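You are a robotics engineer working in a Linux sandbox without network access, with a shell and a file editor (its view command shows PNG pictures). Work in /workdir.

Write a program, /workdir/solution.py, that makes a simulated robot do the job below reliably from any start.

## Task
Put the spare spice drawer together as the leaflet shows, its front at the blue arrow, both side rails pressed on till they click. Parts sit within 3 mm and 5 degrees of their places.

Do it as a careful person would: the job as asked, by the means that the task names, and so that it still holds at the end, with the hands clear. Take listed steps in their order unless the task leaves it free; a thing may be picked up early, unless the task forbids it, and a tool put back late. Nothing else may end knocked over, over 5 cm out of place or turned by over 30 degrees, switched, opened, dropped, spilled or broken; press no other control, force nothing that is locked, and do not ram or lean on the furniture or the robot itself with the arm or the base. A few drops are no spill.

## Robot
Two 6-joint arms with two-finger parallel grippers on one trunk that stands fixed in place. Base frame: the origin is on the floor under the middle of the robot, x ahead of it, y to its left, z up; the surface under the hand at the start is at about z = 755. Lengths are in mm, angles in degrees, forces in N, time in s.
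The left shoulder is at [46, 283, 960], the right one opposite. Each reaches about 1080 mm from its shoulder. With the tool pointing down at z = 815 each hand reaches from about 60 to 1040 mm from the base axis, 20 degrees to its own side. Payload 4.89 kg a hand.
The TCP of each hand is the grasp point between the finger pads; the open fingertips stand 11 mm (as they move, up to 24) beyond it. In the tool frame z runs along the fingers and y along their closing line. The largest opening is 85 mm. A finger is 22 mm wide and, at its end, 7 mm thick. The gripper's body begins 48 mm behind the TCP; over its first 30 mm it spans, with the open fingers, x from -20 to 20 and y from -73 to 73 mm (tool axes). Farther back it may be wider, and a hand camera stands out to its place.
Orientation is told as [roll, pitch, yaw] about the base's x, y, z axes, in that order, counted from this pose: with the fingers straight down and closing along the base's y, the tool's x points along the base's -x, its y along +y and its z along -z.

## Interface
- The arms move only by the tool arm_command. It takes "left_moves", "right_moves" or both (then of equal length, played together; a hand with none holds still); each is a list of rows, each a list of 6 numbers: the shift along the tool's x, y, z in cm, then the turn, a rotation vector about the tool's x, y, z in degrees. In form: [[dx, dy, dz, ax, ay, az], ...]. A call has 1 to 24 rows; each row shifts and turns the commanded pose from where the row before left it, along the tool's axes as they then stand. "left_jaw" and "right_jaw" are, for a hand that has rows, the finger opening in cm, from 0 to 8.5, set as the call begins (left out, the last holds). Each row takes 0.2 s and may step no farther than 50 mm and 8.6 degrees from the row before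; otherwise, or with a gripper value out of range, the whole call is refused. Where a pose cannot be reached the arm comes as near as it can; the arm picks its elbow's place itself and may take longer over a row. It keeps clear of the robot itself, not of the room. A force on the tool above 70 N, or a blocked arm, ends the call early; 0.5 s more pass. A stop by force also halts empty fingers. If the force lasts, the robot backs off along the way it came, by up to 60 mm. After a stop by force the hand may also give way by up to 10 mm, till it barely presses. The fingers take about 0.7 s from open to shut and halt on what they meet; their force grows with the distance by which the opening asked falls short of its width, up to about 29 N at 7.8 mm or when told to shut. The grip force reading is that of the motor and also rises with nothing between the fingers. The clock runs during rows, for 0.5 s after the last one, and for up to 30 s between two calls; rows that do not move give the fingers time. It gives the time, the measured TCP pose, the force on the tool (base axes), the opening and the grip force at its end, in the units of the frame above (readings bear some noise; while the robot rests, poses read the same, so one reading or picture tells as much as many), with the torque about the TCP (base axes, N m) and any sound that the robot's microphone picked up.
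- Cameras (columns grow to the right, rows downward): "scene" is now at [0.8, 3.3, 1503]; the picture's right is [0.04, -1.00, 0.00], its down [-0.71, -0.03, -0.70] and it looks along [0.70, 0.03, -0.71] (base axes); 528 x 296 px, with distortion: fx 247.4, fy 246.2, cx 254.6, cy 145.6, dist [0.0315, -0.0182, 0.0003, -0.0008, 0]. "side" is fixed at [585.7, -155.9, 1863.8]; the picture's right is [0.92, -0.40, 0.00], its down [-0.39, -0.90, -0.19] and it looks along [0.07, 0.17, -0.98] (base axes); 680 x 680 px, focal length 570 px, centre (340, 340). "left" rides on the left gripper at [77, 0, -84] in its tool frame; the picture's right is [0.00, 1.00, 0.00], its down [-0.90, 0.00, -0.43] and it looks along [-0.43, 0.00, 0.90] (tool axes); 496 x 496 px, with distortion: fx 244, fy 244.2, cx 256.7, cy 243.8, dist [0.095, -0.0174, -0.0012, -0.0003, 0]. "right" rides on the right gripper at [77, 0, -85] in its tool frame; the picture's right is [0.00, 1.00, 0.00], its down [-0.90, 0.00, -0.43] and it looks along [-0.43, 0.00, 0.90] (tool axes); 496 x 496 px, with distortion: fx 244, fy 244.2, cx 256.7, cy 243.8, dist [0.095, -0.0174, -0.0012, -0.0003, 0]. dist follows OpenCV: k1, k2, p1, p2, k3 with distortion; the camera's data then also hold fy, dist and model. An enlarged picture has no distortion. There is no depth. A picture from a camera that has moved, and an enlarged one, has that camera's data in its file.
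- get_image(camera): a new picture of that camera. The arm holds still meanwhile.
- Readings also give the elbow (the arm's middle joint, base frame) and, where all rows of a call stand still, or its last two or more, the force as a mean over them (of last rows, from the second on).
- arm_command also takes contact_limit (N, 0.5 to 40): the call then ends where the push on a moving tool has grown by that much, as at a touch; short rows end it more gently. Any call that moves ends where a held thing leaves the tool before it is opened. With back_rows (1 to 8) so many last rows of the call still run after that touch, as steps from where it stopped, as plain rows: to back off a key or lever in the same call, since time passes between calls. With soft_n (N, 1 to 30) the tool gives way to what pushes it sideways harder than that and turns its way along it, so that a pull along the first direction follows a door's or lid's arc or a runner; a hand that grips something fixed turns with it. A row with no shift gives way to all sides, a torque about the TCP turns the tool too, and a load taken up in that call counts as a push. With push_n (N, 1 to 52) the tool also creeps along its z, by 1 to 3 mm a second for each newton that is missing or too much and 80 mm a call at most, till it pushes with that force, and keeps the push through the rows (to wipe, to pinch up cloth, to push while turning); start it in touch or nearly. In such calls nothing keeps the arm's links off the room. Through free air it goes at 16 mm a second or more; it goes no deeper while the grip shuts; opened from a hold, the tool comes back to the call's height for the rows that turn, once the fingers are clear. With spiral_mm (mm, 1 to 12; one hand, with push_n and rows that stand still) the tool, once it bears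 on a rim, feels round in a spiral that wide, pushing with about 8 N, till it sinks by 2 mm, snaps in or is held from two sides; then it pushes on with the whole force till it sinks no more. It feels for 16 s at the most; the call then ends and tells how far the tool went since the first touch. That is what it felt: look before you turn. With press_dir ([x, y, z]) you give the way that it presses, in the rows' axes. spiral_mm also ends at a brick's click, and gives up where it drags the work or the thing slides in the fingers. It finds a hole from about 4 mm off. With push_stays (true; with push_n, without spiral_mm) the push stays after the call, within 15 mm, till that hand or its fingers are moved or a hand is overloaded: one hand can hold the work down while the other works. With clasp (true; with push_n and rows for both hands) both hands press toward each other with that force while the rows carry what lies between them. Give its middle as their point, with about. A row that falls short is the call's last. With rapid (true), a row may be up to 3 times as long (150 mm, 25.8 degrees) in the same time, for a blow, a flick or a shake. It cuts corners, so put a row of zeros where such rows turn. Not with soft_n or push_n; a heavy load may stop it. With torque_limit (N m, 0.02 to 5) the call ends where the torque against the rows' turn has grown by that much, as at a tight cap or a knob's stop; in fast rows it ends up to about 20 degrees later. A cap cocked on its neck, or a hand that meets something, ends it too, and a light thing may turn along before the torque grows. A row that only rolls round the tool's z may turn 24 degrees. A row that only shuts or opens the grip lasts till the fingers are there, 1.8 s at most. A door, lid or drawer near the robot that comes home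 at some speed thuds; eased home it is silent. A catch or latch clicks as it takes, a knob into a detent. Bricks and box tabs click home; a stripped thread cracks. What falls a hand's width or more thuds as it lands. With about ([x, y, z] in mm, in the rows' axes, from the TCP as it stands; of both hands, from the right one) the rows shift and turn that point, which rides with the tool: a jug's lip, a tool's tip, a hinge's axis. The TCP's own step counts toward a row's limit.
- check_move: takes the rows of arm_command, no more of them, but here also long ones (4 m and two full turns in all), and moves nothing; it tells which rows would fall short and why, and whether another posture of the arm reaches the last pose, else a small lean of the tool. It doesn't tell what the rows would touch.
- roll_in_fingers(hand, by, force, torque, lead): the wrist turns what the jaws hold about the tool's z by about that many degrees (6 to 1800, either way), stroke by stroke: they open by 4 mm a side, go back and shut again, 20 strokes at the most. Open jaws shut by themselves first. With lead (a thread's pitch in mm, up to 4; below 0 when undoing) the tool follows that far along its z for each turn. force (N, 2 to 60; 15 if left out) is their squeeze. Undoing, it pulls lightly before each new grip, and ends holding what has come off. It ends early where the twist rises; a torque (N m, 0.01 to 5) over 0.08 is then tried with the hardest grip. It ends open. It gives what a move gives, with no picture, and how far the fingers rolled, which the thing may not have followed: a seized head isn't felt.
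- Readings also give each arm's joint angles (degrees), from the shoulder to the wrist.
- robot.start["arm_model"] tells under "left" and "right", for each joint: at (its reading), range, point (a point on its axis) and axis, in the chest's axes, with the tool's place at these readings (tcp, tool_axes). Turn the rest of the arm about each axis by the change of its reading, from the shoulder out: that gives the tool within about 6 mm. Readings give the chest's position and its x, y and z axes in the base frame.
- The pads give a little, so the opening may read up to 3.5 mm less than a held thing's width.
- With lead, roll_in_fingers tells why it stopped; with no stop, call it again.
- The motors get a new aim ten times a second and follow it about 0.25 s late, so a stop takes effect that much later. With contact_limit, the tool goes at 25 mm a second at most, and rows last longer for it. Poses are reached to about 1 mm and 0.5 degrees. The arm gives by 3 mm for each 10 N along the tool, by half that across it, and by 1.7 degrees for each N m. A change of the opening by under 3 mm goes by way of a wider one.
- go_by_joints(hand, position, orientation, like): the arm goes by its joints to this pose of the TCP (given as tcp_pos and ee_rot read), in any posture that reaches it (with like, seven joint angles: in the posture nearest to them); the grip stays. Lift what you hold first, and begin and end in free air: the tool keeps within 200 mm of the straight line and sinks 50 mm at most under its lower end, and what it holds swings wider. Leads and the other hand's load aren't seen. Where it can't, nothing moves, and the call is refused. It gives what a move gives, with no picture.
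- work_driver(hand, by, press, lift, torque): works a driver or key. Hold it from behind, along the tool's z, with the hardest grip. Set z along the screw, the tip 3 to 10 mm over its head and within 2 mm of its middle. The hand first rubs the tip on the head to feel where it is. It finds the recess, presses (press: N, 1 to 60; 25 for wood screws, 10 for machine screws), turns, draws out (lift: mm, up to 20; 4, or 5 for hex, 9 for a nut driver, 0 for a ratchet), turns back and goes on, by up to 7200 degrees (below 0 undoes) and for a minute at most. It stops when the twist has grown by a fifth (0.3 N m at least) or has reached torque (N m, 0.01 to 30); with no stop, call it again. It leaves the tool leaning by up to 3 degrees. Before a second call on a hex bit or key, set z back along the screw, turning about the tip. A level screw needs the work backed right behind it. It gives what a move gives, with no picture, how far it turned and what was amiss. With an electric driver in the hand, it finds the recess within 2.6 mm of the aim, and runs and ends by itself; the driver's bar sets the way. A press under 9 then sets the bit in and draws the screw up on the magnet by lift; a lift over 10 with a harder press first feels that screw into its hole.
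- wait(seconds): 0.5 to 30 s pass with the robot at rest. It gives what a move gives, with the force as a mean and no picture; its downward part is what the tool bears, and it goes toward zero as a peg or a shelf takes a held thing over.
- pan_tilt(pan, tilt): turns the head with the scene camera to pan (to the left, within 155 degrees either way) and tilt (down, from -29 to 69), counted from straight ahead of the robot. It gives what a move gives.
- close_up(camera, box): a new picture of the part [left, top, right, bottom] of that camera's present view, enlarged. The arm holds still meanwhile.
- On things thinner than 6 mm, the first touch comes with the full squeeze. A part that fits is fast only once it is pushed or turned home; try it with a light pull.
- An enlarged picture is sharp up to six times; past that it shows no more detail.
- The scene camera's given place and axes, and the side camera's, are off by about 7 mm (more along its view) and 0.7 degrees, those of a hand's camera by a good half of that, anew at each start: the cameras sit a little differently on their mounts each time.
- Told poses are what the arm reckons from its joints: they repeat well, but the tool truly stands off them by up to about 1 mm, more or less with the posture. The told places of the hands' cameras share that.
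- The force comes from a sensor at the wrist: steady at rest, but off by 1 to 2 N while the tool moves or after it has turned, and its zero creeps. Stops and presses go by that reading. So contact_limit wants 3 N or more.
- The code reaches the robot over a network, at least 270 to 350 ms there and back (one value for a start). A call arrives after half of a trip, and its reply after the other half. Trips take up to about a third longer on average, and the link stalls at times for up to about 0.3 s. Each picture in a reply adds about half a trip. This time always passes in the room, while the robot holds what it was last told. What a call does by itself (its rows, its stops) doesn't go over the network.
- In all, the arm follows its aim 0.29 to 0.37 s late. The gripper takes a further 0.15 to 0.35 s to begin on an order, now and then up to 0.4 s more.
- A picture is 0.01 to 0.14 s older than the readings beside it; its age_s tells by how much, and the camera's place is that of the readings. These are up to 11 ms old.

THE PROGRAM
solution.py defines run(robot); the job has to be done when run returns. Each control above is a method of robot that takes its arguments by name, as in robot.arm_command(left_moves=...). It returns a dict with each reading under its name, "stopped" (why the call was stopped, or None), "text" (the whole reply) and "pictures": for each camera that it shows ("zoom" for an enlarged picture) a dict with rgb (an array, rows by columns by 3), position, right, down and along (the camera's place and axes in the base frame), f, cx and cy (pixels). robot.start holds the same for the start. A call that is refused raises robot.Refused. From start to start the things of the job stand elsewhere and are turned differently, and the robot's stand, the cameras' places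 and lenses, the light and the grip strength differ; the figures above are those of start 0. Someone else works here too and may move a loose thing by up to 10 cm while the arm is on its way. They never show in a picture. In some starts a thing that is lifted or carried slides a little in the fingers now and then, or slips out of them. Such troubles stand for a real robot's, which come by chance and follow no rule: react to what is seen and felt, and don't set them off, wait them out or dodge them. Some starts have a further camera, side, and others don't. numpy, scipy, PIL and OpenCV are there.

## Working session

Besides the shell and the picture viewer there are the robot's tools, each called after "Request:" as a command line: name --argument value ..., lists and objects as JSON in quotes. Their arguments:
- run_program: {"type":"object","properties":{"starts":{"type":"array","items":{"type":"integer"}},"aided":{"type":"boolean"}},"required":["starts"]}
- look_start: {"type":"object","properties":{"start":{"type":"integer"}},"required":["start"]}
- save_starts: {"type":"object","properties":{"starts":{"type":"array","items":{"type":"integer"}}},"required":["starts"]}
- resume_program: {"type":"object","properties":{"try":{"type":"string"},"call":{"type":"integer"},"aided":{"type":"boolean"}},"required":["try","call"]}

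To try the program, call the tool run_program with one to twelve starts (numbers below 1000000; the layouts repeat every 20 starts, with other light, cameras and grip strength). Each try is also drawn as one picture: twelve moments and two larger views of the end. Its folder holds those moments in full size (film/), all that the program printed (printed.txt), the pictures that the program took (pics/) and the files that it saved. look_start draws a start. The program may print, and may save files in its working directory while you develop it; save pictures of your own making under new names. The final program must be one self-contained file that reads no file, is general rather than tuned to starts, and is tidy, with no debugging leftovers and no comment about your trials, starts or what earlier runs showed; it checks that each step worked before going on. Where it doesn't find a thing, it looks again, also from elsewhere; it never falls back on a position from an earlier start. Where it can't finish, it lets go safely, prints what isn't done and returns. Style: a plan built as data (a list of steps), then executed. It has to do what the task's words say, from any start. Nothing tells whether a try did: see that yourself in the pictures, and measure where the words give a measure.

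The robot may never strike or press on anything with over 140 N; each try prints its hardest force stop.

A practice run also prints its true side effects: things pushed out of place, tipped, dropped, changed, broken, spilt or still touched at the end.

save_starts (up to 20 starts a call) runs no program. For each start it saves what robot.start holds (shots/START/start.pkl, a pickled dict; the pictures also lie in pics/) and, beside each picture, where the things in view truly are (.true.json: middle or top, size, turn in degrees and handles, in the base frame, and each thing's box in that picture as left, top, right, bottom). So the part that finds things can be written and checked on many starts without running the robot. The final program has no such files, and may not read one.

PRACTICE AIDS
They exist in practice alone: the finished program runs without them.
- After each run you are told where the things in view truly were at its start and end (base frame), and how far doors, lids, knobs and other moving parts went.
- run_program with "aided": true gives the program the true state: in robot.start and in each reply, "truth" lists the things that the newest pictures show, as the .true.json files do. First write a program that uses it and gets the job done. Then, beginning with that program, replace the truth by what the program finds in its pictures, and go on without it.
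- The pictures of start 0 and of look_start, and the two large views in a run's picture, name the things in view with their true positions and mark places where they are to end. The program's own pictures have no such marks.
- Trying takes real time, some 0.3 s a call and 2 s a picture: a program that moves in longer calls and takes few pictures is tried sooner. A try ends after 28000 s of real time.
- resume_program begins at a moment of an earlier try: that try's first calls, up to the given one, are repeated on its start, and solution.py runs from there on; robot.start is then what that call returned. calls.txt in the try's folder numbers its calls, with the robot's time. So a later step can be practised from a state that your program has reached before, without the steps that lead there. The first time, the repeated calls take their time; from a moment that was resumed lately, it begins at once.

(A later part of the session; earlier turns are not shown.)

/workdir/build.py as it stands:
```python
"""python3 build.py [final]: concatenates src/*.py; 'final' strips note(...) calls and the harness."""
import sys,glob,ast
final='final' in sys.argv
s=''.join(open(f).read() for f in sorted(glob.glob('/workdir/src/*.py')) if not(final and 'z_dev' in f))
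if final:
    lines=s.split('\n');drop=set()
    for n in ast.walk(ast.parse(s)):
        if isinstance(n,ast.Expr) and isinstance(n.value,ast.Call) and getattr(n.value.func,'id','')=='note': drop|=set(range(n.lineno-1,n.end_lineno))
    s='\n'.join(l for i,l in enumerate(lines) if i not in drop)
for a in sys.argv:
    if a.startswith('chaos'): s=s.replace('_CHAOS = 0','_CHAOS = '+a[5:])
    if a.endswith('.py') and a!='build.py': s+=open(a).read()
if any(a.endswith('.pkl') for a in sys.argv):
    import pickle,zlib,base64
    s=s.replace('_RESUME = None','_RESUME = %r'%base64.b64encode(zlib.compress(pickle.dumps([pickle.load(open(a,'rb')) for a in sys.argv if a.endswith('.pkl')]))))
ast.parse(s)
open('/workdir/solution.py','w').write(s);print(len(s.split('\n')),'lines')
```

```bash
cd /workdir && diff -r src old/src_020; cat fk.sh; cat lint.py | head -50
```

```text
diff -r src/e_parts.py old/src_020/e_parts.py
25,31d24
< def pad_area(grip, spans):
<     """How much of a pad lies on a block, not counting the block's bevelled ends."""
<     pad = apply(grip.tool, list(itertools.product(range(-10, 11), [0], fingertip(grip.width) - np.arange(0.5, 37))))
<     low, high = np.transpose(spans) + [3 * Y, -3 * Y]
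<     return ((pad > low) & (pad < high)).all(1).sum()
< 
< 
41c34
<     return [grip for grip in grips if pad_area(grip, spans) > 15]
---
>     return grips
diff -r src/g_see.py old/src_020/g_see.py
5d4
< SWIVELS = from_twist(np.outer(np.arange(0, 360, 3), np.r_[0 * Y, Y]))      # turns about a part's bar
78,90c77,80
< 
<         def best():
<             return max(results, key=lambda result: result[0].share + result[0].weakest / 3 + result[2])[:2]
< 
<         def try_out(poses, reach, count):
<             if not sure(best()[0]):
<                 poses = search(body, views, self.scene, poses, reach, freedom_of(body), count)
<                 results.extend([(self.try_pose(body, views, T), body.world, 0) for T in poses[:count // 8]])
< 
<         try_out(guesses, slack, breadth)
<         if body.name in ITEMS and ITEMS[body.name].kind.round:
<             try_out(best()[1] @ SWIVELS, 1.5, 24)
<         found, T = best()
---
>         if not sure(results[0][0]):
>             poses = search(body, views, self.scene, guesses, slack, freedom_of(body), breadth)
>             results += [(self.try_pose(body, views, T), body.world, 0) for T in poses[:breadth // 8]]
>         found, T, _ = max(results, key=lambda result: result[0].share + result[0].weakest / 3 + result[2])
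diff -r src/i_work.py old/src_020/i_work.py
306c306
<                 if not self.confirm(thing, self.shoot(thing.corners, 30, [self.head])):
---
>                 if not self.confirm(thing, self.shoot(thing.corners, 30)):
diff -r src/z_dev.py old/src_020/z_dev.py
109c109
<     todo = {n: (0, 0.5 + 0.3 * rng.random()) if rng.random() < 0.65 else (1, rng.random()) for n, p in zip(ITEMS, (.3, .3, .3, .25, .25, .2, .3, .3, .35, .2)) if rng.random() < p}
---
>     todo = {n: (int(rng.random() > 0.15), rng.random()) for n, p in zip(ITEMS, (.25, .25, .3, .15, .15, .15, .3, .3, .5, .6)) if rng.random() < p}
#!/bin/bash
cd /workdir; timeout 560 python3 fake.py 0 1 2 3 4 5 6 7 8 9 > /tmp/a.txt 2>&1 & timeout 560 python3 fake.py 10 11 12 13 14 15 16 17 18 19 > /tmp/b.txt 2>&1; wait; tail -qn 14 /tmp/a.txt /tmp/b.txt | cut -c1-330
import ast,re,collections
s=open('/workdir/solution.py').read();t=ast.parse(s)
uses=collections.Counter(n.id if isinstance(n,ast.Name) else n.attr for n in ast.walk(t) if isinstance(n,(ast.Name,ast.Attribute)) and isinstance(n.ctx,ast.Load))
for n in ast.walk(t):
    if isinstance(n,(ast.FunctionDef,ast.ClassDef)) and not uses[n.name] and n.name not in('run','__init__'): print('unused def',n.name)
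    if isinstance(n,(ast.Import,ast.ImportFrom)):
        for a in n.names:
            if not uses[a.asname or a.name]: print('unused import',a.name)
    if isinstance(n,ast.Attribute) and isinstance(n.ctx,ast.Store) and not uses[n.attr]: print('unused attr',n.attr)
    if isinstance(n,ast.FunctionDef):
        ld={x.id for x in ast.walk(n) if isinstance(x,ast.Name) and isinstance(x.ctx,ast.Load)}
        for v in {x.id for x in ast.walk(n) if isinstance(x,ast.Name) and isinstance(x.ctx,ast.Store)}|{a.arg for a in n.args.args}:
            if v not in ld and v not in('_',): print('unused local',n.name,v)
for n in t.body:
    if isinstance(n,ast.Assign):
        for x in ast.walk(n):
            if isinstance(x,ast.Name) and isinstance(x.ctx,ast.Store) and not uses[x.id]: print('unused global',x.id)
for i,l in enumerate(s.split('\n')):
    if len(l)>120 or l!=l.rstrip(): print('line',i+1,len(l))
```

```bash
cd /workdir && (time ./fk.sh) 2>&1 | tail -40
```

```text
0 22s c135 r1291 ba:L | dr:R | le:L | re:L y22 | mi:L y22 | fr:L y22 | le:R | ri:R | ba:R | la:R l-12
1 28s c140 r1413 ba:L | dr:R | le:L | re:L y-22 | mi:L y-22 | fr:L y-22 | le:R | ri:R | ba:R | la:R y11
2 19s c152 r1608 la:L | DOWN[ 530. -180.  764.] | ba:L | dr:R | le:L | re:L y-22 | mi:L y-22 | fr:L y-22 | le:R | ri:R | ba:R | la:R
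3 17s c137 r1339 ba:L | dr:R | le:L | re:L y22 | mi:L y22 | fr:L y-22 | le:R | ri:R | ba:R | la:R
4 13s c135 r1241 loose | ba:L | dr:R | le:L | re:L y22 | mi:L y22 | fr:L y22 | le:R | ri:R | ba:R | la:R
5 74s c139 r1389 ba:L | dr:R l12 | le:L | re:L y-22 | mi:L y-22 | fr:L y-22 | le:R t-14 | ri:R | ba:R l12 | la:R y-26 l41
6 39s c150 r1519 la:L | DOWN[ 610. -120.  764.] | ba:L l-12 | dr:R | le:L | re:L y-22 | mi:L y22 | fr:L y22 | le:R l12 | ri:R | ba:R | la:R
7 16s c137 r1322 ba:L | dr:R | le:L | re:L y22 | mi:L y-22 | fr:L y-22 | le:R | ri:R | ba:R | la:L
8 40s c139 r1387 ba:L | dr:R l12 | le:L | re:L y-22 | mi:L y-22 | fr:L y-22 | le:R t-14 | ri:R | ba:R l12 | la:R y13 l-24
9 26s c144 r1481 loose | ba:L | dr:R l-12 | le:L | re:L y-22 | mi:L y-22 | fr:L y-22 | le:R | ri:R | ba:R y20 l-12 | la:R
10 23s c132 r1221 ba:L | dr:R | le:L | re:L y-22 | mi:L y-22 | fr:L y-22 | le:R | ri:R | ba:R | la:R l-12
11 21s c138 r1357 ba:L | dr:R | le:L | re:L y-22 | mi:L y-22 | fr:L y-22 | le:R | ri:R | ba:R | la:L
12 18s c146 r1407 la:R | DOWN[ 570. -180.  764.] | ba:L | dr:R | le:L | re:L y-22 | mi:L y-22 | fr:L y-22 | le:R | ri:R | ba:R | la:R
13 13s c145 r1438 ba:L | dr:R | le:L | re:L y-22 | mi:L y22 | fr:L y22 | le:R | ri:R | ba:R | la:R
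14 19s c135 r1280 ba:L | dr:R | le:L | re:L y22 | mi:L y-22 | fr:L y-22 | le:R | ri:R | ba:R | la:R
15 22s c133 r1239 ba:L | dr:R | le:L | re:L y22 | mi:L y22 | fr:L y22 | le:R | ri:R | ba:R | la:R y-12 l12
16 20s c143 r1567 ba:L | dr:R | le:L | re:L y22 | mi:L y22 | fr:L y22 | le:R | ri:R | ba:R | la:R
17 16s c138 r1329 ba:L | dr:R | le:L | re:L y22 | mi:L y22 | fr:L y22 | le:R | ri:R | ba:R | la:R
18 21s c144 r1314 la:R | DOWN[ 910. -220.  764.] | ba:L | dr:R | le:L | re:L y22 | mi:L y22 | fr:L y22 | le:R | ri:R | ba:R | la:R
19 26s c141 r1455 ba:L | dr:R | le:L | re:L y-22 | mi:L y-22 | fr:L y-22 | le:R | ri:R | ba:R | la:L

real	5m3.613s
user	8m15.909s
sys	0m0.229s
```

```bash
cd /workdir && ls runs/020_start101/*.pkl | tr '\n' ' '; cp -r src old/src_021; python3 build.py runs/020_start101/state038.pkl
```

```text
runs/020_start101/case030_discover.pkl runs/020_start101/replies.pkl runs/020_start101/state038.pkl runs/020_start101/state058.pkl runs/020_start101/state078.pkl 2162 lines
```

Request:
resume_program --try "020_start101" --call 38

```text
start 101: the program ran to its end; ended at 106 s after 0 calls; force stops 0; side effects: none; picture: runs/021_start101/film.png
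truly, at the start (base frame, mm): drawer base middle [683.0, -29.0, 784.0], turned -94.0 degrees; back panel middle [754.0, 205.0, 790.0], turned -112.0 degrees; drawer front middle [802.0, -419.0, 806.0], turned -102.0 degrees; lengthwise divider middle [706.0, 225.0, 784.0], turned -112.0 degrees; cross divider middle [655.0, 246.0, 784.0], turned -112.0 degrees; cross divider middle [604.0, 267.0, 784.0], turned -112.0 degrees; cross divider middle [553.0, 288.0, 784.0], turned -112.0 degrees; bar handle middle [713.0, -400.0, 793.0], turned -102.0 degrees; label clip middle [624.0, -191.0, 766.0], turned 167.0 degrees; side rail middle [586.0, -373.0, 780.0], turned -12.0 degrees; side rail middle [635.0, -384.0, 780.0], turned -12.0 degrees; fittings rack middle [699.0, -397.0, 778.0], turned -102.0 degrees; panel rack middle [655.0, 246.0, 762.0], turned -112.0 degrees
truly, at the end (base frame, mm): drawer base middle [683.0, -29.0, 784.0], turned -94.0 degrees; back panel middle [734.0, 214.0, 775.0], turned -112.0 degrees; drawer front middle [802.0, -419.0, 806.0], turned -102.0 degrees; lengthwise divider middle [702.0, 227.0, 784.0], turned -112.0 degrees; cross divider middle [655.0, 246.0, 784.0], turned -112.0 degrees; cross divider middle [604.0, 267.0, 784.0], turned -112.0 degrees; cross divider middle [553.0, 288.0, 784.0], turned -112.0 degrees; bar handle middle [713.0, -400.0, 793.0], turned -102.0 degrees; label clip middle [624.0, -191.0, 766.0], turned 167.0 degrees; side rail middle [586.0, -373.0, 780.0], turned -12.0 degrees; side rail middle [635.0, -384.0, 780.0], turned -12.0 degrees; leaflet middle [926.0, 170.0, 888.0], turned -90.0 degrees; panel rack middle [655.0, 246.0, 762.0], turned -112.0 degrees; fittings rack middle [699.0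, -397.0, 778.0], turned -102.0 degrees
(has 0, gufunc core with signature (n?,k),(k,m?)->(n?,m?) requires 1)
```

```bash
cd /workdir && cat runs/021_start101/printed.txt | tail -30 | cut -c1-220; cat src/z_dev.py
```

```text
(has 0, gufunc core with signature (n?,k),(k,m?)->(n?,m?) requires 1)



# ---- development harness (not part of the final program)
import pickle as _pk, time as _tm, traceback as _tb, os as _os, builtins as _bi
np.set_printoptions(precision=2, suppress=True, linewidth=220)
_LOG = {"n": 0, "f": None, "call": 0, "t0": _tm.time(), "dir": "."}
def _fmt(x):
    if isinstance(x, Match): return "M(%.2f %.2f)" % x[:2]
    if isinstance(x, (float, np.floating)): return "%.2f" % x
    if isinstance(x, np.ndarray): return "[" + " ".join("%.2f" % v for v in x.ravel()) + "]"
    return str(x)
def _log(*a):
    if _LOG["f"] is None: _LOG["f"] = open(_LOG["dir"] + "/log.txt", "w")
    _LOG["f"].write(" ".join(_fmt(x) for x in a) + "\n"); _LOG["f"].flush()
def _rpy(T): return np.r_[T[:3, 3], Rotation.from_matrix(T[:3, :3]).as_euler("xyz", degrees=True)]
def _overlay(view, bodies, scene, name):
    im = (255 * (view.rgb / 255) ** 0.75).astype(np.uint8).copy()
    for t in traces_of([view], bodies, scene, 1.5):
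        for p, tr in zip(t.pixels, t.misfit(0.5)[1]):
            cv2.circle(im, tuple(int(x) for x in np.round(p * 16)), 10, (0, 255, 0) if tr > .5 else (255, 0, 0), -1, cv2.LINE_AA, 4)
    if view.camera.name != "scene": im = im[::-1, ::-1].copy()
    cv2.putText(im, name + " " + view.camera.name, (3, 12), cv2.FONT_HERSHEY_PLAIN, 1, (255, 255, 0))
    return np.pad(im, ((0, 496 - im.shape[0]), (0, 0), (0, 0)))
def note(tag, body, views, scene, *a):
    _LOG["n"] += 1
    known = body is not None and all(f.local is not None for f in body.chain())
    _log("#%d" % _LOG["n"], "%ds" % (_tm.time() - _LOG["t0"]), tag, *([body.name, _rpy(body.local)] if known else []), *a)
    if views:
        im = np.hstack([_overlay(v, [body] if known else [], scene, "%d %s" % (_LOG["n"], tag)) for v in views[:5]])
        cv2.imwrite(_LOG["dir"] + "/n%03d.jpg" % _LOG["n"], im[..., ::-1])
def print(*a):
    _log("PRINT", *a); _bi.print(*a)
class _Spy:
    def __init__(s, robot):
        s.r, s.start, s.Refused, s.known = robot, robot.start, robot.Refused, {}
        s.f = None if type(robot).__name__ == "Replay" else open("replies.pkl", "wb"); s.keep("start", {}, robot.start)
    def keep(s, n, kw, r):
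        if s.f:
            r = dict(r); r["pictures"] = {c: {**p, "rgb": cv2.imencode(".png", p["rgb"])[1] if n == "start" else None} for c, p in r.get("pictures", {}).items()}
            _pk.dump((n, kw, r), s.f); s.f.flush()
    def __getattr__(s, n):
        def call(**kw):
            r = getattr(s.r, n)(**kw); _LOG["call"] += 1; s.keep(n, kw, r)
            if n == "arm_command":
                for h in ("left", "right"):
                    if h + "_moves" in kw:
                        extra = [l for l in r["text"].split("\n") if not l.startswith(("left", "right", "chest", "head", "time_s"))]
                        _log("  c%d t%.0f %s n%d" % (_LOG["call"], r["time_s"], h[0].upper(), len(kw[h + "_moves"])), {k.replace(h + "_", ""): np.round(v, 1).tolist() for k, v in kw.items() if "moves" not in k} or "",
                             r[h + "_tcp_pos"], r[h + "_ee_rot"], "F", r[h + "_force"], "w", r[h + "_width"], *extra, *(["STOP", r["stopped"]] if r["stopped"] and r["stopped"] not in " ".join(extra) else []))
            for t in r.get("truth", []):
                key = np.r_[t["centre"], t["yaw"], t["tilt"]]
                old = s.known.setdefault(t["name"], [])
                if not any(norm(key - o) < 2.5 for o in old):
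                    if len(old) >= {"cross divider": 3, "side rail": 2}.get(t["name"], 1): _log("      truth", t["name"], t["centre"], t["yaw"], t["tilt"])
                    old.append(key)
            return r
        return call
def _dump(job, body, views, **more):
    _LOG["cases"] = _LOG.get("cases", 0) + 1
    if _LOG["cases"] > 40 and not _LOG.get("all"): return
    names = {id(t): n for n, t in job.things.items()}
    things = {n: (t.world, names.get(id(t.parent))) for n, t in job.things.items() if t in job.scene}
    vs = [dict(png=cv2.imencode(".png", v.rgb.astype(np.uint8))[1], f=v.f, centre=v.centre, world=v.world, name=v.camera.name, white=v.camera.white,
               blinds=[(b.name, b.world, [tuple(x) for x in b.shape.boxes], [tuple(x) for x in b.shape.rods]) for b in v.blinds]) for v in views]
    _pk.dump(dict(body=body.name, level=job.level, things=things, views=vs, **more), open(_LOG["dir"] + "/case%03d_%s.pkl" % (_LOG["n"] + 1, more["tag"]), "wb"))
def _wrap():
    discover, confirm, in_hand = Lookout.discover, Lookout.confirm, Lookout.see_in_hand
    def d(s, body, views, spot):
        _dump(s, body, views, tag="discover", spot=spot); return discover(s, body, views, spot)
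    def c(s, body, views, *a):
        r = confirm(s, body, views, *a)
        if not r or _LOG.get("all"): _dump(s, body, views, tag="confirm", args=a)
        return r
    def h(s, arm, views):
        before = arm.held.local; r = in_hand(s, arm, views); after = arm.held.local
        if not r or gap(before, after)[0] > 4 or _LOG.get("all"):
            arm.held.local = before; _dump(s, arm.held, views, tag="hand", tool=arm.tool.world, result=arm.tool.world @ after if r else None); arm.held.local = after
        return r
    Lookout.discover, Lookout.confirm, Lookout.see_in_hand = d, c, h
_wrap()
_RESUME = None
def _states():
    stock = Assembly.take_stock
    def t(s, name):
        names = {id(t): n for n, t in s.things.items()}
        st = dict(things={n: (t.local, names.get(id(t.parent)), t.last_seen) for n, t in s.things.items()}, level=s.level, clicked=s.clicked,
                  cams=[(c.mount.local, c.white) for c in s.cameras], held=[a.held and a.held.name for a in s.arms], aims=[a.aim for a in s.arms], name=name,
                  start={**s.robot.start, "truth": [], "pictures": {c: {**p, "rgb": np.zeros(p["rgb"].shape[:2] + (0,))} for c, p in s.robot.start["pictures"].items()}})
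        _pk.dump(st, open(_LOG["dir"] + "/state%03d.pkl" % _LOG["call"], "wb"))
        return stock(s, name)
    Assembly.take_stock = t
def _restore(robot, st, cls=None):
    now, robot.start = robot.start, st["start"]; s = (cls or Assembly)(robot)
    for n, (local, parent, seen) in st["things"].items(): t = s.things[n]; t.local, t.parent, t.last_seen = local, s.things.get(parent), seen
    s.table.local, s.clicked, s.calibrated = pose(z=st["level"]), st["clicked"], True
    for c, (m, w) in zip(s.cameras, st["cams"]): c.mount.local, c.white = m, w
    for a, h, aim in zip(s.arms, st["held"], st["aims"]): a.held = s.things.get(h); a._read(now); a.aim = aim
    return s
def _resume(robot):
    import base64, zlib
    sts = _pk.loads(zlib.decompress(base64.b64decode(_RESUME)))
    st = min(sts, key=lambda st: sum(norm(T[:3, 3] - robot.start[h + "_tcp_pos"]) for T, h in zip(st["aims"], ("left", "right"))))
    s = _restore(robot, st)
    if "_experiment" in globals(): return _experiment(s)
    print("resumed:", s.carry_out(Step("fit", Assembly.mount, st["name"])), s.carry_out(Step("withdraw", Assembly.withdraw, None)))
_CHAOS = 0
def _chaos(robot):
    rng = np.random.default_rng(int(abs(sum(robot.start["left_tcp_pos"]) * 10)) + int(abs(sum(robot.start["pictures"]["scene"]["position"])) * 100) + _CHAOS)
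    todo = {n: (0, 0.5 + 0.3 * rng.random()) if rng.random() < 0.65 else (1, rng.random()) for n, p in zip(ITEMS, (.3, .3, .3, .25, .25, .2, .3, .3, .35, .2)) if rng.random() < p}
    _log("CHAOS", todo); follow, count = Arm.follow, {}
    def f(s, poses, **kw):
        if s.held and s.held.name in todo and len(poses) > 2 and "contact_limit" not in kw:
            n = s.held.name; count[n] = count.get(n, -1) + 1
            if count[n] == todo[n][0]:
                k = int(todo.pop(n)[1] * (len(poses) - 1)); _log("CHAOS drop", n, k, len(poses))
                if k: follow(s, poses[:k], pause=0)
                follow(s, poses[k:k + 4], jaw=s.width + 25, pause=2)
                return follow(s, poses[k + 4:k + 6], jaw=0, pause=6)
        return follow(s, poses, **kw)
    Arm.follow = f
_run = run
def run(robot):
    if _CHAOS: _chaos(robot)
    _states()
    try: (_resume if _RESUME else _run)(_Spy(robot))
    except Exception: _log(_tb.format_exc()); _bi.print(_tb.format_exc()[-70:])
    _log("END %ds" % (_tm.time() - _LOG["t0"]))
```

```bash
cd /workdir && tail -30 runs/021_start101/log.txt | cut -c1-220; cat src/i_work.py
```

```text
Traceback (most recent call last):
  File "solution.py", line 2159, in run
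    try: (_resume if _RESUME else _run)(_Spy(robot))
         ~~~~~~~~~~~~~~~~~~~~~~~~~~~~~~^^^^^^^^^^^^^
  File "solution.py", line 2139, in _resume
    print("resumed:", s.carry_out(Step("fit", Assembly.mount, st["name"])), s.carry_out(Step("withdraw", Assembly.withdraw, None)))
                      ~~~~~~~~~~~^^^^^^^^^^^^^^^^^^^^^^^^^^^^^^^^^^^^^^^^^
  File "solution.py", line 2005, in carry_out
    step.action(self, step.thing)
    ~~~~~~~~~~~^^^^^^^^^^^^^^^^^^
  File "solution.py", line 1931, in mount
    elif self.is_at(item) and item.clicks == (name in self.clicked):
         ~~~~~~~~~~^^^^^^
  File "solution.py", line 1704, in is_at
    shift, angle = self.offset(item)
                   ~~~~~~~~~~~^^^^^^
  File "solution.py", line 1698, in offset
    seat = min(self.seats(item), key=lambda seat: gap(seat, part.world)[1])
  File "solution.py", line 1698, in <lambda>
    seat = min(self.seats(item), key=lambda seat: gap(seat, part.world)[1])
                                                  ~~~^^^^^^^^^^^^^^^^^^
  File "solution.py", line 76, in gap
    twist = to_twist(inv(A) @ B)
                     ~~~~~~~^~~
ValueError: matmul: Input operand 1 does not have enough dimensions (has 0, gufunc core with signature (n?,k),(k,m?)->(n?,m?) requires 1)

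END 64s
# ---------------------------------------------------------------------------------- the work

HOVER = 7           # a part is lined up so far above its first touch
BASE_SPREAD = (2, 2, 0.1, 0.02, 0.02, 1)
ATTEMPTS = 8


class Assembly(Planner):
    """Takes the parts and puts them together."""

    def __init__(self, robot):
        super().__init__(robot)
        self.clicked = set()

    # ---- checking

    def offset(self, item):
        """How far the middle of the part is from its place, and by what angle the part is turned."""
        part = self.things[item.name]
        seat = min(self.seats(item), key=lambda seat: gap(seat, part.world)[1])
        turn = to_twist(inv(seat) @ part.world)[3:] * [1, 0.4 if item.kind.round else 1, 1]
        return part.middle - apply(seat, part.shape.bounds.mean(0)), norm(turn)

    def is_at(self, item, height=0):
        """Whether the part is in its seat, or so far above it."""
        shift, angle = self.offset(item)
        return norm(shift - Z * height) < 2.6 and angle < 3.5

    def sits_high(self, item):
        """Whether the part is in its guides, so that a push from above can bring it home."""
        shift, angle = self.offset(item)
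        return norm(shift[:2]) < 2.6 and angle < 6 and -2.6 < shift[2] < item.travel - 4

    def listen(self, item):
        """Keeps track, by the sounds, of which parts have clicked and still hold."""
        for sound in self.sounds:
            if sound == "snap" and item.clicks:
                self.clicked.add(item.name)
            elif sound == "pop":
                self.clicked = self.clicked - {item.name} if item.name in self.clicked else set()
        self.sounds.clear()

    def watch(self, item, seat):
        """Measures where the base is, and where the part is in the fingers."""
        arm, part = self.holder, self.things[item.name]
        views = self.shoot(np.r_[part.corners, apply(seat, part.shape.corners)], 25)
        if not self.see_in_hand(arm, views):
            raise Trouble("the %s is not seen in the fingers" % part.name)
        if not self.confirm(self.base, views):
            raise Trouble("the base is not where it was")
        self.refine(views, {self.things[item.host]: (0.5, 0.5, 0.2, 0.1, 0.5, 0.3), self.base: BASE_SPREAD,
                            part: 2 * ANY_WAY})
        note("watch", part, views, self.scene, match(views, part, self.scene), to_twist(inv(seat) @ part.world))

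    # ---- handling

    def post_watcher(self, arm, tool, target):
        """Sets the other hand to watch the target, out of the way of the arm that works at the pose tool."""
        other = self.other(arm)
        busy = arm.bodies() + arm.bodies(tool)
        with suppress(Blocked):
            self.travel(other, self.viewpoint(other, target, -70 * other.side, 42, 340, busy), 85)

    def grip(self, hold, part):
        """Goes in to the part from close by and shuts the fingers on it."""
        arm = hold.arm
        tool = arm.aim_for(part.world @ hold.tool)
        if max(gap(arm.aim, tool @ pose(z=-APPROACH))) > 15:
            raise Trouble("the %s does not lie as it seemed to" % part.name)
        arm.go(tool @ pose(z=-40), jaw=hold.width + hold.gape)
        if arm.feel(tool, 8) > 3:
            self.missed[part.name].append(hold)
            raise Trouble("the fingers met something on their way to the %s" % part.name)
        arm.set_jaw(0)
        if not -3.5 < arm.width - hold.width < 2:
            self.missed[part.name].append(hold)
            arm.set_jaw(max(arm.width, hold.width) + hold.gape)
            raise Trouble("the fingers did not close on the %s as they should" % part.name)
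        self.other(arm).held, arm.held = None, part
        part.local, part.parent = inv(hold.tool), arm.tool

    def let_go(self, arm):
        """Opens the fingers and draws the hand back."""
        if arm.held:
            arm.held.put(arm.held.world)
            arm.held = None
        arm.set_jaw(arm.width + RELEASE)
        arm.go(arm.aim @ pose(z=-APPROACH))

    def pick_up(self, item, hold):
        if hold is None:
            raise Trouble("no grip on the %s serves" % item.name)
        arm, part = hold.arm, self.things[item.name]
        note("hold", None, [], [], item.name, arm.name, hold.gape, to_twist(hold.tool))
        self.travel(arm, part.world @ hold.tool @ pose(z=-APPROACH), max(30, hold.width + hold.gape))
        views = self.shoot(part.corners, 20)
        if not self.confirm(part, views):
            raise Trouble("the %s is not where it was" % part.name)
        self.refine(views, {part: 3 * ANY_WAY})
        shift = self.way_out(part)
        self.grip(hold, part)
        if shift.any():
            arm.feel(shifted(arm.aim, shift), 8)
        self.lift(arm)

    def draw_out(self, item):
        """Draws a part that no grip serves to a better place, with the shut fingertips pressed on it."""
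        part, (hold, shift) = self.things[item.name], self.drawing(item)
        note("draw", None, [], [], item.name, hold.arm.name, shift)
        arm, tool = hold.arm, part.world @ hold.tool
        self.travel(arm, tool @ pose(z=-APPROACH), 0)
        arm.go(shifted(tool, 3 * Z))
        arm.feel(shifted(tool, -25 * Z), 6)
        arm.follow(straight(arm.aim, shifted(arm.aim, shift), 5), push_n=14)
        part.put(shifted(part.world, shift))
        arm.go(shifted(arm.aim, APPROACH * Z), 3)
        self.locate(item.name)

    def fetch(self, item):
        """Picks the part up in the hold that leads to its seat soonest, or makes it possible to."""
        part = self.things[item.name]
        hold = (self.direct_hold(item)
                or self.relay(item, self.holds(item.kind, [part.world]), lambda first: self.pick_strain(first, part))[0]
                or self.pick_hold(item, part.world))
        if hold:
            self.pick_up(item, hold)
        else:
            self.draw_out(item)

    def set_down(self, arm, avoid=()):
        """Puts the held part down on a free place of the table."""
        part, place = arm.held, self.free_place(arm, avoid)
        self.travel(arm, self.carried(part.shape, place) @ inv(part.local))
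        arm.feel(shifted(place, -2 * Z) @ inv(part.local), 5)
        self.let_go(arm)

    def hand_over(self, item):
        """Passes the part to the other hand, in a hold that can seat it; failing that, puts it down."""
        giver, part = self.holder, self.things[item.name]
        given, taken, T = self.relay(item, [(0, present_hold(giver))], lambda hold: 0)
        if given is None:
            self.set_down(giver)
            raise Trouble("the %s has to be gripped anew" % part.name)
        note("relay", None, [], [], item.name, giver.name, to_twist(given.tool), to_twist(taken.tool), to_twist(T))
        self.travel(taken.arm, taken.arm.rest)
        self.travel(giver, T @ given.tool)
        self.travel(taken.arm, T @ taken.tool @ pose(z=-APPROACH), max(30, taken.width + taken.gape))
        views = self.shoot(part.corners, 30)
        if not self.see_in_hand(giver, views):
            raise Trouble("the %s is not seen in the fingers" % part.name)
        self.refine(views, {part: 2 * ANY_WAY})
        if not hands_fit(present_hold(giver), taken):
            raise Trouble("the %s has slid in the fingers" % part.name)
        self.grip(taken, part)
        self.let_go(giver)
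        self.travel(giver, giver.rest, 85)

    # ---- seating

    def line_up(self, item, seat, nudge):
        """Brings the held part to just over its seat, by sight; gives the seat as last seen."""
        arm, part = self.holder, self.things[item.name]
        for tolerance in (1.2, 1.2, 1.2, 1.6, 2.0):
            self.watch(item, seat)
            seat = min(self.seats(item), key=lambda T: gap(T, seat)[1])
            hover = shifted(seat @ pose(*nudge), Z * (item.travel + HOVER))
            error = abs(part.corners - apply(hover, part.shape.corners)) * [1, 1, 0.4]
            arm.go(arm.aim_for(hover @ inv(part.local)), 10)
            if error.max() < tolerance:
                return seat
        raise Trouble("the %s does not line up with its seat" % part.name)

    def push_down(self, item, seat, height):
        """Feels the held part down to that height over its seat; tells whether it got there."""
        arm = self.holder
        stages = [item.travel - 10] if item.kind.round and item.travel > 20 else []
        for stage in stages + [height]:
            beyond = 0 if stage else 2.5 if item.clicks else 1
            short = arm.feel(shifted(arm.aim, Z * (stage - beyond - self.offset(item)[0][2])), 8)
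            note("pushed", None, [], [], stage, short, *self.sounds)
            self.listen(item)
            if item.name in self.clicked:
                return True
            self.watch(item, seat)
            if not (self.is_at(item, stage) or short < 6 and self.sits_high(item)):
                return False
        return True

    def insert(self, item):
        """Slides the held part into its seat and lets go, or changes hands if the hold doesn't serve."""
        arm, part = self.holder, self.things[item.name]
        release = self.release_pose(item, present_hold(arm))
        if release is None:
            return self.hand_over(item)
        seat = release[0]
        self.travel(arm, self.carried(part.shape, seat) @ inv(part.local))
        self.post_watcher(arm, seat @ inv(part.local), seat[:3, 3] + 40 * Z)
        along = 0
        for across in (0, 0, -0.7, 0.7, 0):
            seat = self.line_up(item, seat, (across, along))
            release = self.release_pose(item, present_hold(arm))
            if release is None or gap(release[0], seat)[1] > 90:
                return self.lift(arm)
            above = arm.aim
            if self.push_down(item, seat, release[1]):
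                self.let_go(arm)
                return self.see_seated(item, self.shoot(part.corners, 25))
            along = along / 2 - np.clip(15 * part.world[2, 1], -0.5, 0.5)    # away from an end that has caught
            arm.go(shifted(arm.aim, Z * (above - arm.aim)[2, 3]), 8)
        raise Trouble("the %s does not go down into its seat" % part.name)

    def in_guides(self, item, views):
        """Tells whether the part is seen in its seat or on the way down to it, and corrects its pose."""
        part = self.things[item.name]
        self.refine(views, {self.base: BASE_SPREAD})
        seat = min(self.seats(item), key=lambda seat: gap(seat, part.world)[1])
        part.put(seat, self.things[item.host])
        return self.settle(part, views, np.array([shifted(seat, Z * z) for z in range(item.travel)]), 2)

    def see_seated(self, item, views):
        """Measures where the part has come to rest; looks from other sides too if that isn't its seat."""
        if not (self.in_guides(item, views) and self.is_at(item)):
            if not self.in_guides(item, views + self.look_at(self.things[item.name].middle, 140)):
                self.locate(item.name)
        note("seated", None, [], [], item.name, *self.offset(item))

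    def press(self, item):
        """Presses the part home with the shut fingertips."""
        part = self.things[item.name]
        hold = self.pressing_hold(item, [part.world])
        if hold is None:
            raise Trouble("no hand can press on the %s" % part.name)
        arm, tool = hold.arm, part.world @ hold.tool
        self.travel(arm, tool @ pose(z=-APPROACH), 0)
        self.post_watcher(arm, tool, part.middle)
        arm.go(shifted(tool, 3 * Z))
        arm.feel(shifted(tool, -Z * (10 + self.offset(item)[0][2])), 14)
        arm.go(tool @ pose(z=-APPROACH))
        arm.set_jaw(40)
        self.see_seated(item, self.shoot(part.corners, 25))
        if item.clicks and self.offset(item)[0][2] < 1.2:
            self.clicked.add(item.name)

    # ---- the steps

    def mount(self, name):
        """Brings a part home from wherever it is."""
        item, part, presses = ITEMS[name], self.things[name], 0
        for _ in range(8):
            self.listen(item)
            if self.holder:
                self.insert(item)
            elif self.is_at(item) and item.clicks == (name in self.clicked):
                part.put(part.world, self.things[item.host])
                return
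            elif self.sits_high(item) and presses < 2:
                presses += 1
                self.press(item)
            else:
                self.fetch(item)
        raise Trouble("the %s does not go home" % name)

    def clear_away(self, name):
        """Moves a part aside if it lies where the drawer's front and handle would cover it."""
        part, front, handle = self.things[name], ITEMS["drawer front"], ITEMS["bar handle"]
        future = [Body("front", front.kind.shape, self.seats(front)[0]),
                  Body("handle", handle.kind.shape, shifted(self.seats(front)[0] @ handle.seat, -60 * Z))]
        if not self.holder and apart([part], future) < 35:
            self.pick_up(ITEMS[name], self.pick_hold(ITEMS[name], part.world))
        if self.holder:
            self.check_hand()
            self.set_down(self.holder, future)
            if not self.confirm(part, self.shoot(part.corners, 40), 10):
                raise Trouble("the %s is not where it was put" % name)

    def look_over(self, name):
        """Measures all parts of the drawer once more, with the hands clear."""
        self.back_off()
        views = self.look_at(self.things[name].middle, 170)
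        if not self.confirm(self.things[name], views):
            raise Trouble("the %s is not where it was" % name)
        for item in ITEMS.values():
            self.see_seated(item, views)

    # ---- recovering

    def locate(self, name):
        """Finds a thing again; a part may also have dropped into its seat or back into its rack."""
        item = ITEMS.get(name)
        places = [(item.host, item.seat), (item.rack, item.slot)] if item else []
        self.find(self.things[name], [self.things[host].world @ T for host, T in places if host])

    def check_hand(self):
        """Measures how the held part lies in the fingers; puts it down if that can't be seen."""
        arm = self.holder
        if not any(self.see_in_hand(arm, self.look_at(arm.held.middle, 140)) for _ in range(2)):
            self.set_down(arm)
            raise Trouble("the held part could not be made out")

    def take_stock(self, name):
        """Draws the hands back and sees where the base, the thing and what it rests on are now."""
        self.park()
        if self.calibrated:
            supports = self.things[name].chain()[1:]
            for thing in [self.base] + [rack for rack in self.racks if rack in supports]:
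                if not self.confirm(thing, self.shoot(thing.corners, 30, [self.head])):
                    self.locate(thing.name)
            if self.holder:
                self.check_hand()
            elif name in ITEMS:
                self.locate(name)

    def withdraw(self, name=None):
        """Puts down what is still held and takes the hands away."""
        self.park()
        if self.holder:
            self.set_down(self.holder)
            self.park()

    def carry_out(self, step):
        """Tries a step till it has worked or has failed three times in the same way; tells whether it worked."""
        troubles = Counter()
        while sum(troubles.values()) < ATTEMPTS and 3 not in troubles.values():
            try:
                if troubles and step.thing:
                    self.take_stock(step.thing)
                step.action(self, step.thing)
                return True
            except (Trouble, self.robot.Refused) as trouble:
                print("While trying to %s: %s" % (step.goal, trouble))
                troubles[str(trouble)] += 1
        return False


# ---------------------------------------------------------------------------------- the plan

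Step = namedtuple("Step", "goal action thing")
PLAN = [
    Step("find the base and its blue arrow", Assembly.find_base, "base"),
    Step("find the parts on the panel rack", Assembly.inspect_rack, "panel rack"),
    Step("find the parts on the fittings rack", Assembly.inspect_rack, "fittings rack"),
    Step("find the label clip", Assembly.find_clip, "label clip"),
    Step("keep the label clip within reach", Assembly.clear_away, "label clip"),
    *[Step("fit the " + name, Assembly.mount, name) for name in ITEMS],
    Step("look the drawer over", Assembly.look_over, "base"),
    *[Step("make sure that the %s is still home" % name, Assembly.mount, name) for name in ITEMS],
]


def run(robot):
    job = Assembly(robot)
    left = list(itertools.dropwhile(job.carry_out, PLAN))
    job.carry_out(Step("take the hands away", Assembly.withdraw, None))
    goals = {step.thing: step.goal for step in reversed(left)}
    undone = [step.goal for step in left if step.goal in goals.values()]
    print("Not done: " + "; ".join(undone) if undone else "The drawer is put together.")
```

```bash
cd /workdir && cat src/g_see.py
```

```text
# ---------------------------------------------------------------------------------- finding things

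ON_TABLE = np.array([1, 1, 0, 0, 0, 1.0])
ANY_WAY = np.ones(6)
SWIVELS = from_twist(np.outer(np.arange(0, 360, 3), np.r_[0 * Y, Y]))      # turns about a part's bar
SEARCH_RADIUS = 130
TABLE_AREA = np.array(list(itertools.product((400, 1050), (-560, 620), (755, 875))))
TABLE_TILES = np.array(list(itertools.product((570, 830), (-390, -130, 130, 390), [775])))


def freedom_of(body):
    return ANY_WAY if body.name in ITEMS else ON_TABLE


def good(found):
    return found.share > 0.45 and found.weakest > 0.2


def sure(found):
    return found.share > 0.65 and found.weakest > 0.5


class Lookout(Workplace):
    """Finds the things and keeps track of them."""

    def __init__(self, robot):
        super().__init__(robot)
        head = told_pose(robot.start["pictures"]["scene"])
        self.head = Camera(robot, "scene", Frame(head, anchor=head), (6, 6, 10, 0.7, 0.7, 0.7))
        self.cameras = [arm.camera for arm in self.arms] + [self.head]
        self.calibrated, self.doubts = False, {}
        self.angles = itertools.cycle([(35, 65), (70, 50), (0, 85), (10, 45)])

    def shoot(self, points, margin, cameras=None):
        views = []
        for camera in cameras or self.cameras:
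            blinds = [b for arm in self.arms for b in arm.bodies()[:2 if camera is arm.camera else 3]]
            views.append(camera.shoot(points, blinds, margin))
        if not any(views):
            raise Blocked("no camera has the place in view")
        return [view for view in views if view]

    def look_at(self, spot, radius):
        """Pictures of a spot from the head and the free hands, from other angles each time."""
        heading, dip = next(self.angles)
        views = self.shoot(spot[None], radius, [self.head])
        avoid = self.holder.bodies() if self.holder else ()
        for arm in sorted(self.arms, key=lambda arm: -arm.side * spot[1]):
            if not arm.held:
                with suppress(Blocked):
                    self.travel(arm, self.viewpoint(arm, spot, -heading * arm.side, dip, 330, avoid), 85)
                    views += self.shoot(spot[None], radius, [arm.camera])
                avoid = arm.bodies()
        return views

    def balance(self, view):
        """Takes the camera's white from the table."""
        points = grid_poses(np.arange(550, 900, 12), np.arange(-450, 500, 12), [0], self.table.local)[:, :3, 3]
        tones = view.tones_at(points[view.sees(points, self.scene)])
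        if len(tones) > 20:
            view.camera.white = np.median(tones[tones[:, 2] >= np.percentile(tones[:, 2], 30)], 0)

    # ---- matching

    def try_pose(self, body, views, T):
        """Fits the body to the views from the pose T; tells how well it matches."""
        body.put(T, body.parent)
        group = with_riders(body, self.scene)
        fit(views, group, self.scene, {body: 3 * freedom_of(body) + 0.002}, (1.2, 0.6))
        centres, radii = spheres_of([body])
        inside = np.min([t.gaps(centres, 0 * radii) for t in self.scene + [self.table] if t not in group], 0) < -1
        return match(views, body, self.scene) if inside.mean() < 0.4 else Match()

    def settle(self, body, views, guesses, slack, breadth=24):
        """Puts the body at the best pose that the guesses lead to, if that matches well; tells if it does."""
        before = body.world
        results = [(self.try_pose(body, views, guesses[0]), body.world, 0.04)]

        def best():
            return max(results, key=lambda result: result[0].share + result[0].weakest / 3 + result[2])[:2]

        def try_out(poses, reach, count):
            if not sure(best()[0]):
                poses = search(body, views, self.scene, poses, reach, freedom_of(body), count)
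                results.extend([(self.try_pose(body, views, T), body.world, 0) for T in poses[:count // 8]])

        try_out(guesses, slack, breadth)
        if body.name in ITEMS and ITEMS[body.name].kind.round:
            try_out(best()[1] @ SWIVELS, 1.5, 24)
        found, T = best()
        body.put(T, body.parent)
        note("settle", body, views, self.scene, good(found), *[r[0] for r in results])
        if not good(found):
            body.put(before, body.parent)
        elif body in self.doubts:
            self.weigh_twin(body, views, found)
        return good(found)

    def weigh_twin(self, part, views, found):
        """Turns the part's pose over if the pictures since it was lost speak more for that way up."""
        before = part.local
        part.local = before @ ITEMS[part.name].kind.twin
        doubt = self.doubts[part] + match(views, part, self.scene).evidence - found.evidence
        note("doubt", None, [], [], doubt)
        self.doubts[part] = -abs(doubt)
        if doubt <= 0:
            part.local = before

    def confirm(self, body, views, spread=3):
        """Tells whether the body is about where it is thought to be, and corrects its pose."""
        guesses = poses_around(body.world, spread * freedom_of(body) * [1, 1, 0.6, 0.4, 0.7, 0.4], 250 * spread)
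        return self.settle(body, views, guesses, max(2, spread / 2))

    def see_in_hand(self, arm, views):
        """Tells whether the held part is seen in the fingers, and corrects its pose there."""
        part, pads = arm.held, arm.tool.world @ pose(z=12)
        guesses = poses_around(pads, (9, 1, 12, 1.5, 10, 1.5), 5000) @ inv(pads) @ part.world
        return self.settle(part, views, guesses, 4, 60)

    def refine(self, views, spreads):
        """Fits bodies together with the poses of the cameras that see them."""
        stands = {view.stand: STAND_SPREAD for view in views}
        fit(views, list(spreads), self.scene, {**spreads, **stands}, (0.8, 0.35))

    # ---- searching

    def resting_poses(self, part, spot):
        """Poses in which the part could lie about the spot, on the table or on other things."""
        cell, half = 4, SEARCH_RADIUS + 140
        steps = np.arange(-half, half + 1, cell)
        ground = grid_poses(spot[0] + steps, spot[1] + steps, [0], self.table.local)[:, :3, 3]
        eye = spot + 1e5 * Z
        drop = np.min([thing.cast(eye, ground - eye, -1) for thing in self.scene if thing is not part], 0).clip(max=1)
        relief = (eye[2] + drop * (self.level - eye[2])).reshape(len(steps), -1)
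        places = np.array(list(itertools.product(np.linspace(-SEARCH_RADIUS, SEARCH_RADIUS, 19), repeat=2)))
        centres, radii = (field[spread_over(len(field), 80)] for field in part.shape.spheres)
        stances = [pose(pitch=pitch) for pitch in range(0, 360, 45)]
        if np.ptp(part.shape.bounds[:, 1]) < 60:
            stances.append(pose(roll=90))
        poses = []
        for stance, yaw in itertools.product(stances, range(0, 360, 10)):
            tipped = np.array([pose(roll=tip, yaw=yaw) for tip in (0, -7, 7, -15, 15, -24, 24, -36, 36)])
            tipped = tipped @ stance @ pose(*-part.shape.bounds.mean(0))
            points = np.array([apply(T, centres) for T in tipped])[:, None]
            cells = np.rint((points[..., :2] + places[:, None] + half) / cell).astype(int)
            heights = (relief[cells[..., 1], cells[..., 0]] + radii - points[..., 2]).max(2)
            lowest = tipped[heights.argmin(0)]
            lowest[:, :3, 3] += np.c_[places + spot[:2], heights.min(0)]
            poses.append(lowest[heights.min(0) < self.level + 120])
        return np.concatenate(poses)

    def discover(self, body, views, spot):
        """Searches the views for a thing that has moved, about the spot; tells whether it is there."""
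        if freedom_of(body) is ON_TABLE:
            steps = np.linspace(-SEARCH_RADIUS, SEARCH_RADIUS, 19)
            rest = shifted(body.world, body.world[:3, 3] * [-1, -1, 0])
            guesses = grid_poses(spot[0] + steps, spot[1] + steps, range(-63, 64, 7), rest)
            return self.settle(body, views, guesses, 9, 40)
        return self.try_place(body, views, self.resting_poses(body, spot), 8, 300)

    def try_place(self, part, views, guesses, slack, breadth=24):
        """Tells whether the guesses lead to the part, and moves it there if a closer look bears that out."""
        before = part.local, part.parent
        part.put(guesses[0])
        if ITEMS[part.name].kind.twin is not None:
            self.doubts[part] = 0
        if self.settle(part, views, guesses, slack, breadth):
            views = views + self.shoot(part.corners, 25)
            if self.confirm(part, views) and match(views, part, self.scene).firmness > 0.4:
                self.refine(views, {part: 2 * ANY_WAY})
                return True
        part.local, part.parent = before
        return False

    def find(self, body, likely=()):
        """Looks for a thing at its last pose and the likely ones, around there, and then all over the table."""
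        near = np.r_[(body.middle if body in self.scene else body.last_seen)[:2], self.level + 25]
        for spot in [near, near] + sorted(TABLE_TILES, key=lambda tile: norm(tile - near)):
            views = self.look_at(spot, SEARCH_RADIUS + 70)
            places = [poses_around(T, 2 * ANY_WAY, 500) for T in likely if norm(T[:3, 3] - spot) < SEARCH_RADIUS + 70]
            if (body in self.scene and self.confirm(body, views)
                    or any(self.try_place(body, views, guesses, 2) for guesses in places)
                    or self.discover(body, views, spot)):
                return
        raise Trouble("the %s is nowhere to be seen" % body.name)

    # ---- the first look

    def survey(self):
        """Finds the base, the racks and the leaflet roughly, with the head's camera."""
        for arm in self.arms:
            high = shifted(arm.aim, Z * max(0, arm.rest[2, 3] - arm.aim[2, 3]))
            arm.move(straight(arm.aim, high, 45) + arm.swing(high, arm.rest, 45), jaw=85)
        for thing in self.things.values():
            thing.lose(TABLE_AREA.mean(0))
        for item in ITEMS.values():
            if item.rack:
                self.things[item.name].local, self.things[item.name].parent = item.slot, self.things[item.rack]
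        views = self.shoot(TABLE_AREA, 15, [self.head])
        self.balance(views[0])
        flat, leaning, xs = self.table.local, self.table.local @ LEAFLET_STANCE, np.arange(460, 930, 20)
        for body, guesses in ((self.racks[0], grid_poses(xs, range(60, 560, 20), range(-50, 51, 10), flat)),
                              (self.racks[1], grid_poses(xs, range(-540, -60, 20), range(-50, 51, 10), flat)),
                              (self.base, grid_poses(xs, range(-200, 260, 20), range(-90, 90, 10), flat)),
                              (self.leaflet, grid_poses(xs + 180, range(-100, 460, 20), range(-18, 19, 6), leaning))):
            body.put(guesses[0])
            body.put(search(body, views, self.scene, guesses, 12, ON_TABLE, 40)[0])
            note("table", body, views, self.scene)

    def calibration_view(self, camera):
        """A picture of the base, with the camera's pose shifted so that the base's rough pose fits it."""
        base, rough = self.base, self.base.local
        view = self.shoot(base.corners, 35, [camera])[0]
        self.balance(view)
        guesses = poses_around(rough, (12, 12, 3, 0, 0, 2), 1500)
        base.local = search(base, [view], self.scene, guesses, 5, np.array([1, 1, 1, 0.1, 0.1, 1]))[0]
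        fit([view], [base], self.scene, {base: (20, 20, 20, 1, 1, 3)}, (2, 1.5, 1, 0.5))
        note("calib", base, [view], self.scene, match([view], base, self.scene))
        seen = good(match([view], base, self.scene))
        view.stand = Frame(rough @ inv(base.local) @ view.stand.local, anchor=view.stand.anchor)
        base.local = rough
        return [view] if seen else []

    def find_base(self, name):
        """Finds the base and its front, and from several looks at it how the cameras truly sit."""
        self.survey()
        leaflet_views = self.shoot(self.leaflet.corners, 40, [self.head])
        base, views = self.things[name], self.calibration_view(self.head)
        for arm, (heading, dip) in itertools.product(self.arms, ((15, 50), (-20, 88), (-75, 48))):
            self.travel(arm, self.viewpoint(arm, base.middle, heading * arm.side, dip, 330))
            views += self.calibration_view(arm.camera)
        if len(views) < 6 or views[0].camera is not self.head:
            raise Trouble("the base is not seen clearly")
        spreads = {base: (30, 30, 2, 0.003, 0.003, 5)}
        spreads.update({view.stand: STAND_SPREAD for view in views})
        spreads.update({view.camera.mount: view.camera.spread for view in views})
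        fit(views, [base], self.scene, spreads)
        ends = [base.local, base.local @ pose(yaw=180)]
        arrows = np.array([apply(T, BLUE_ARROW) for T in ends])
        blue = np.sum([view.is_colour("blue", view.tones_at(arrows)) for view in views], 0)
        base.local = ends[np.argmax(blue)]
        note("calibrated", base, views, self.scene, blue, match(views, base, self.scene),
             max(gap(view.stand.anchor, view.stand.local)[0] for view in views), *[to_twist(c.mount.local) for c in self.cameras])
        if not good(match(views, base, self.scene)) or max(gap(v.stand.anchor, v.stand.local)[0] for v in views) > 3.5:
            raise Trouble("the looks at the base do not agree")
        if np.ptp(blue) < 2:
            raise Trouble("the blue arrow is not seen")
        self.calibrated, self.table.local = True, pose(z=base.local[2, 3])
        for rack in self.racks:
            rack.local[2, 3] = self.level
        xs, ys = self.leaflet.local[:2, 3:] + np.arange(-48, 49, 6)
        guesses = grid_poses(xs, ys, range(-18, 19, 2), self.table.local @ LEAFLET_STANCE)
        self.leaflet.put(search(self.leaflet, leaflet_views, self.scene, guesses, 4, ON_TABLE, 40)[0])
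        note("leaflet", self.leaflet, leaflet_views, self.scene, match(leaflet_views, self.leaflet, self.scene))

    def inspect_rack(self, name):
        """Finds a rack and the parts on it exactly."""
        rack = self.things[name]
        arm = self.arms[self.racks.index(rack)]
        self.travel(arm, self.viewpoint(arm, rack.middle, 0, 72, 380))
        views = self.shoot(rack.corners, 70, [arm.camera])
        self.travel(arm, arm.rest)
        views += self.shoot(rack.corners, 70, [arm.camera, self.head])
        if not self.confirm(rack, views, 10):
            self.find(rack)
            raise Trouble("the %s was not at its place" % name)
        parts = [self.things[item.name] for item in ITEMS.values() if item.rack == name]
        for part in [part for part in parts if part not in self.scene or not self.confirm(part, views)]:
            if not self.discover(part, views, rack.middle):
                self.find(part)

    def find_clip(self, name):
        """Finds the clip among the red spots in the head's picture, or else by looking around."""
        clip = self.things[name]
        view = self.shoot(TABLE_AREA, 15, [self.head])[0]
        _, _, stats, middles = cv2.connectedComponentsWithStats(view.is_colour("red", view.tones).astype(np.uint8))
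        rays = view.rays(middles)
        depths = (self.level + 15 - view.eye[2]) / rays[:, 2]
        spots, areas = view.eye + rays * depths[:, None], stats[:, cv2.CC_STAT_AREA] * (depths / view.f) ** 2
        likely = (((spots > TABLE_AREA.min(0)) & (spots < TABLE_AREA.max(0))).all(1)
                  & (areas > 100) & (areas < 2500) & view.sees(spots, [self.leaflet]))
        if likely.any():
            spot, steps = spots[np.argmax(areas * likely)], np.arange(-12, 13, 4)
            guesses = grid_poses(spot[0] + steps, spot[1] + steps, range(0, 180, 12), self.table.local)
            clip.put(guesses[0])
            if self.settle(clip, self.shoot(spot[None], 60), guesses, 4, 40):
                return
            clip.lose(spot)
        self.find(clip)
```

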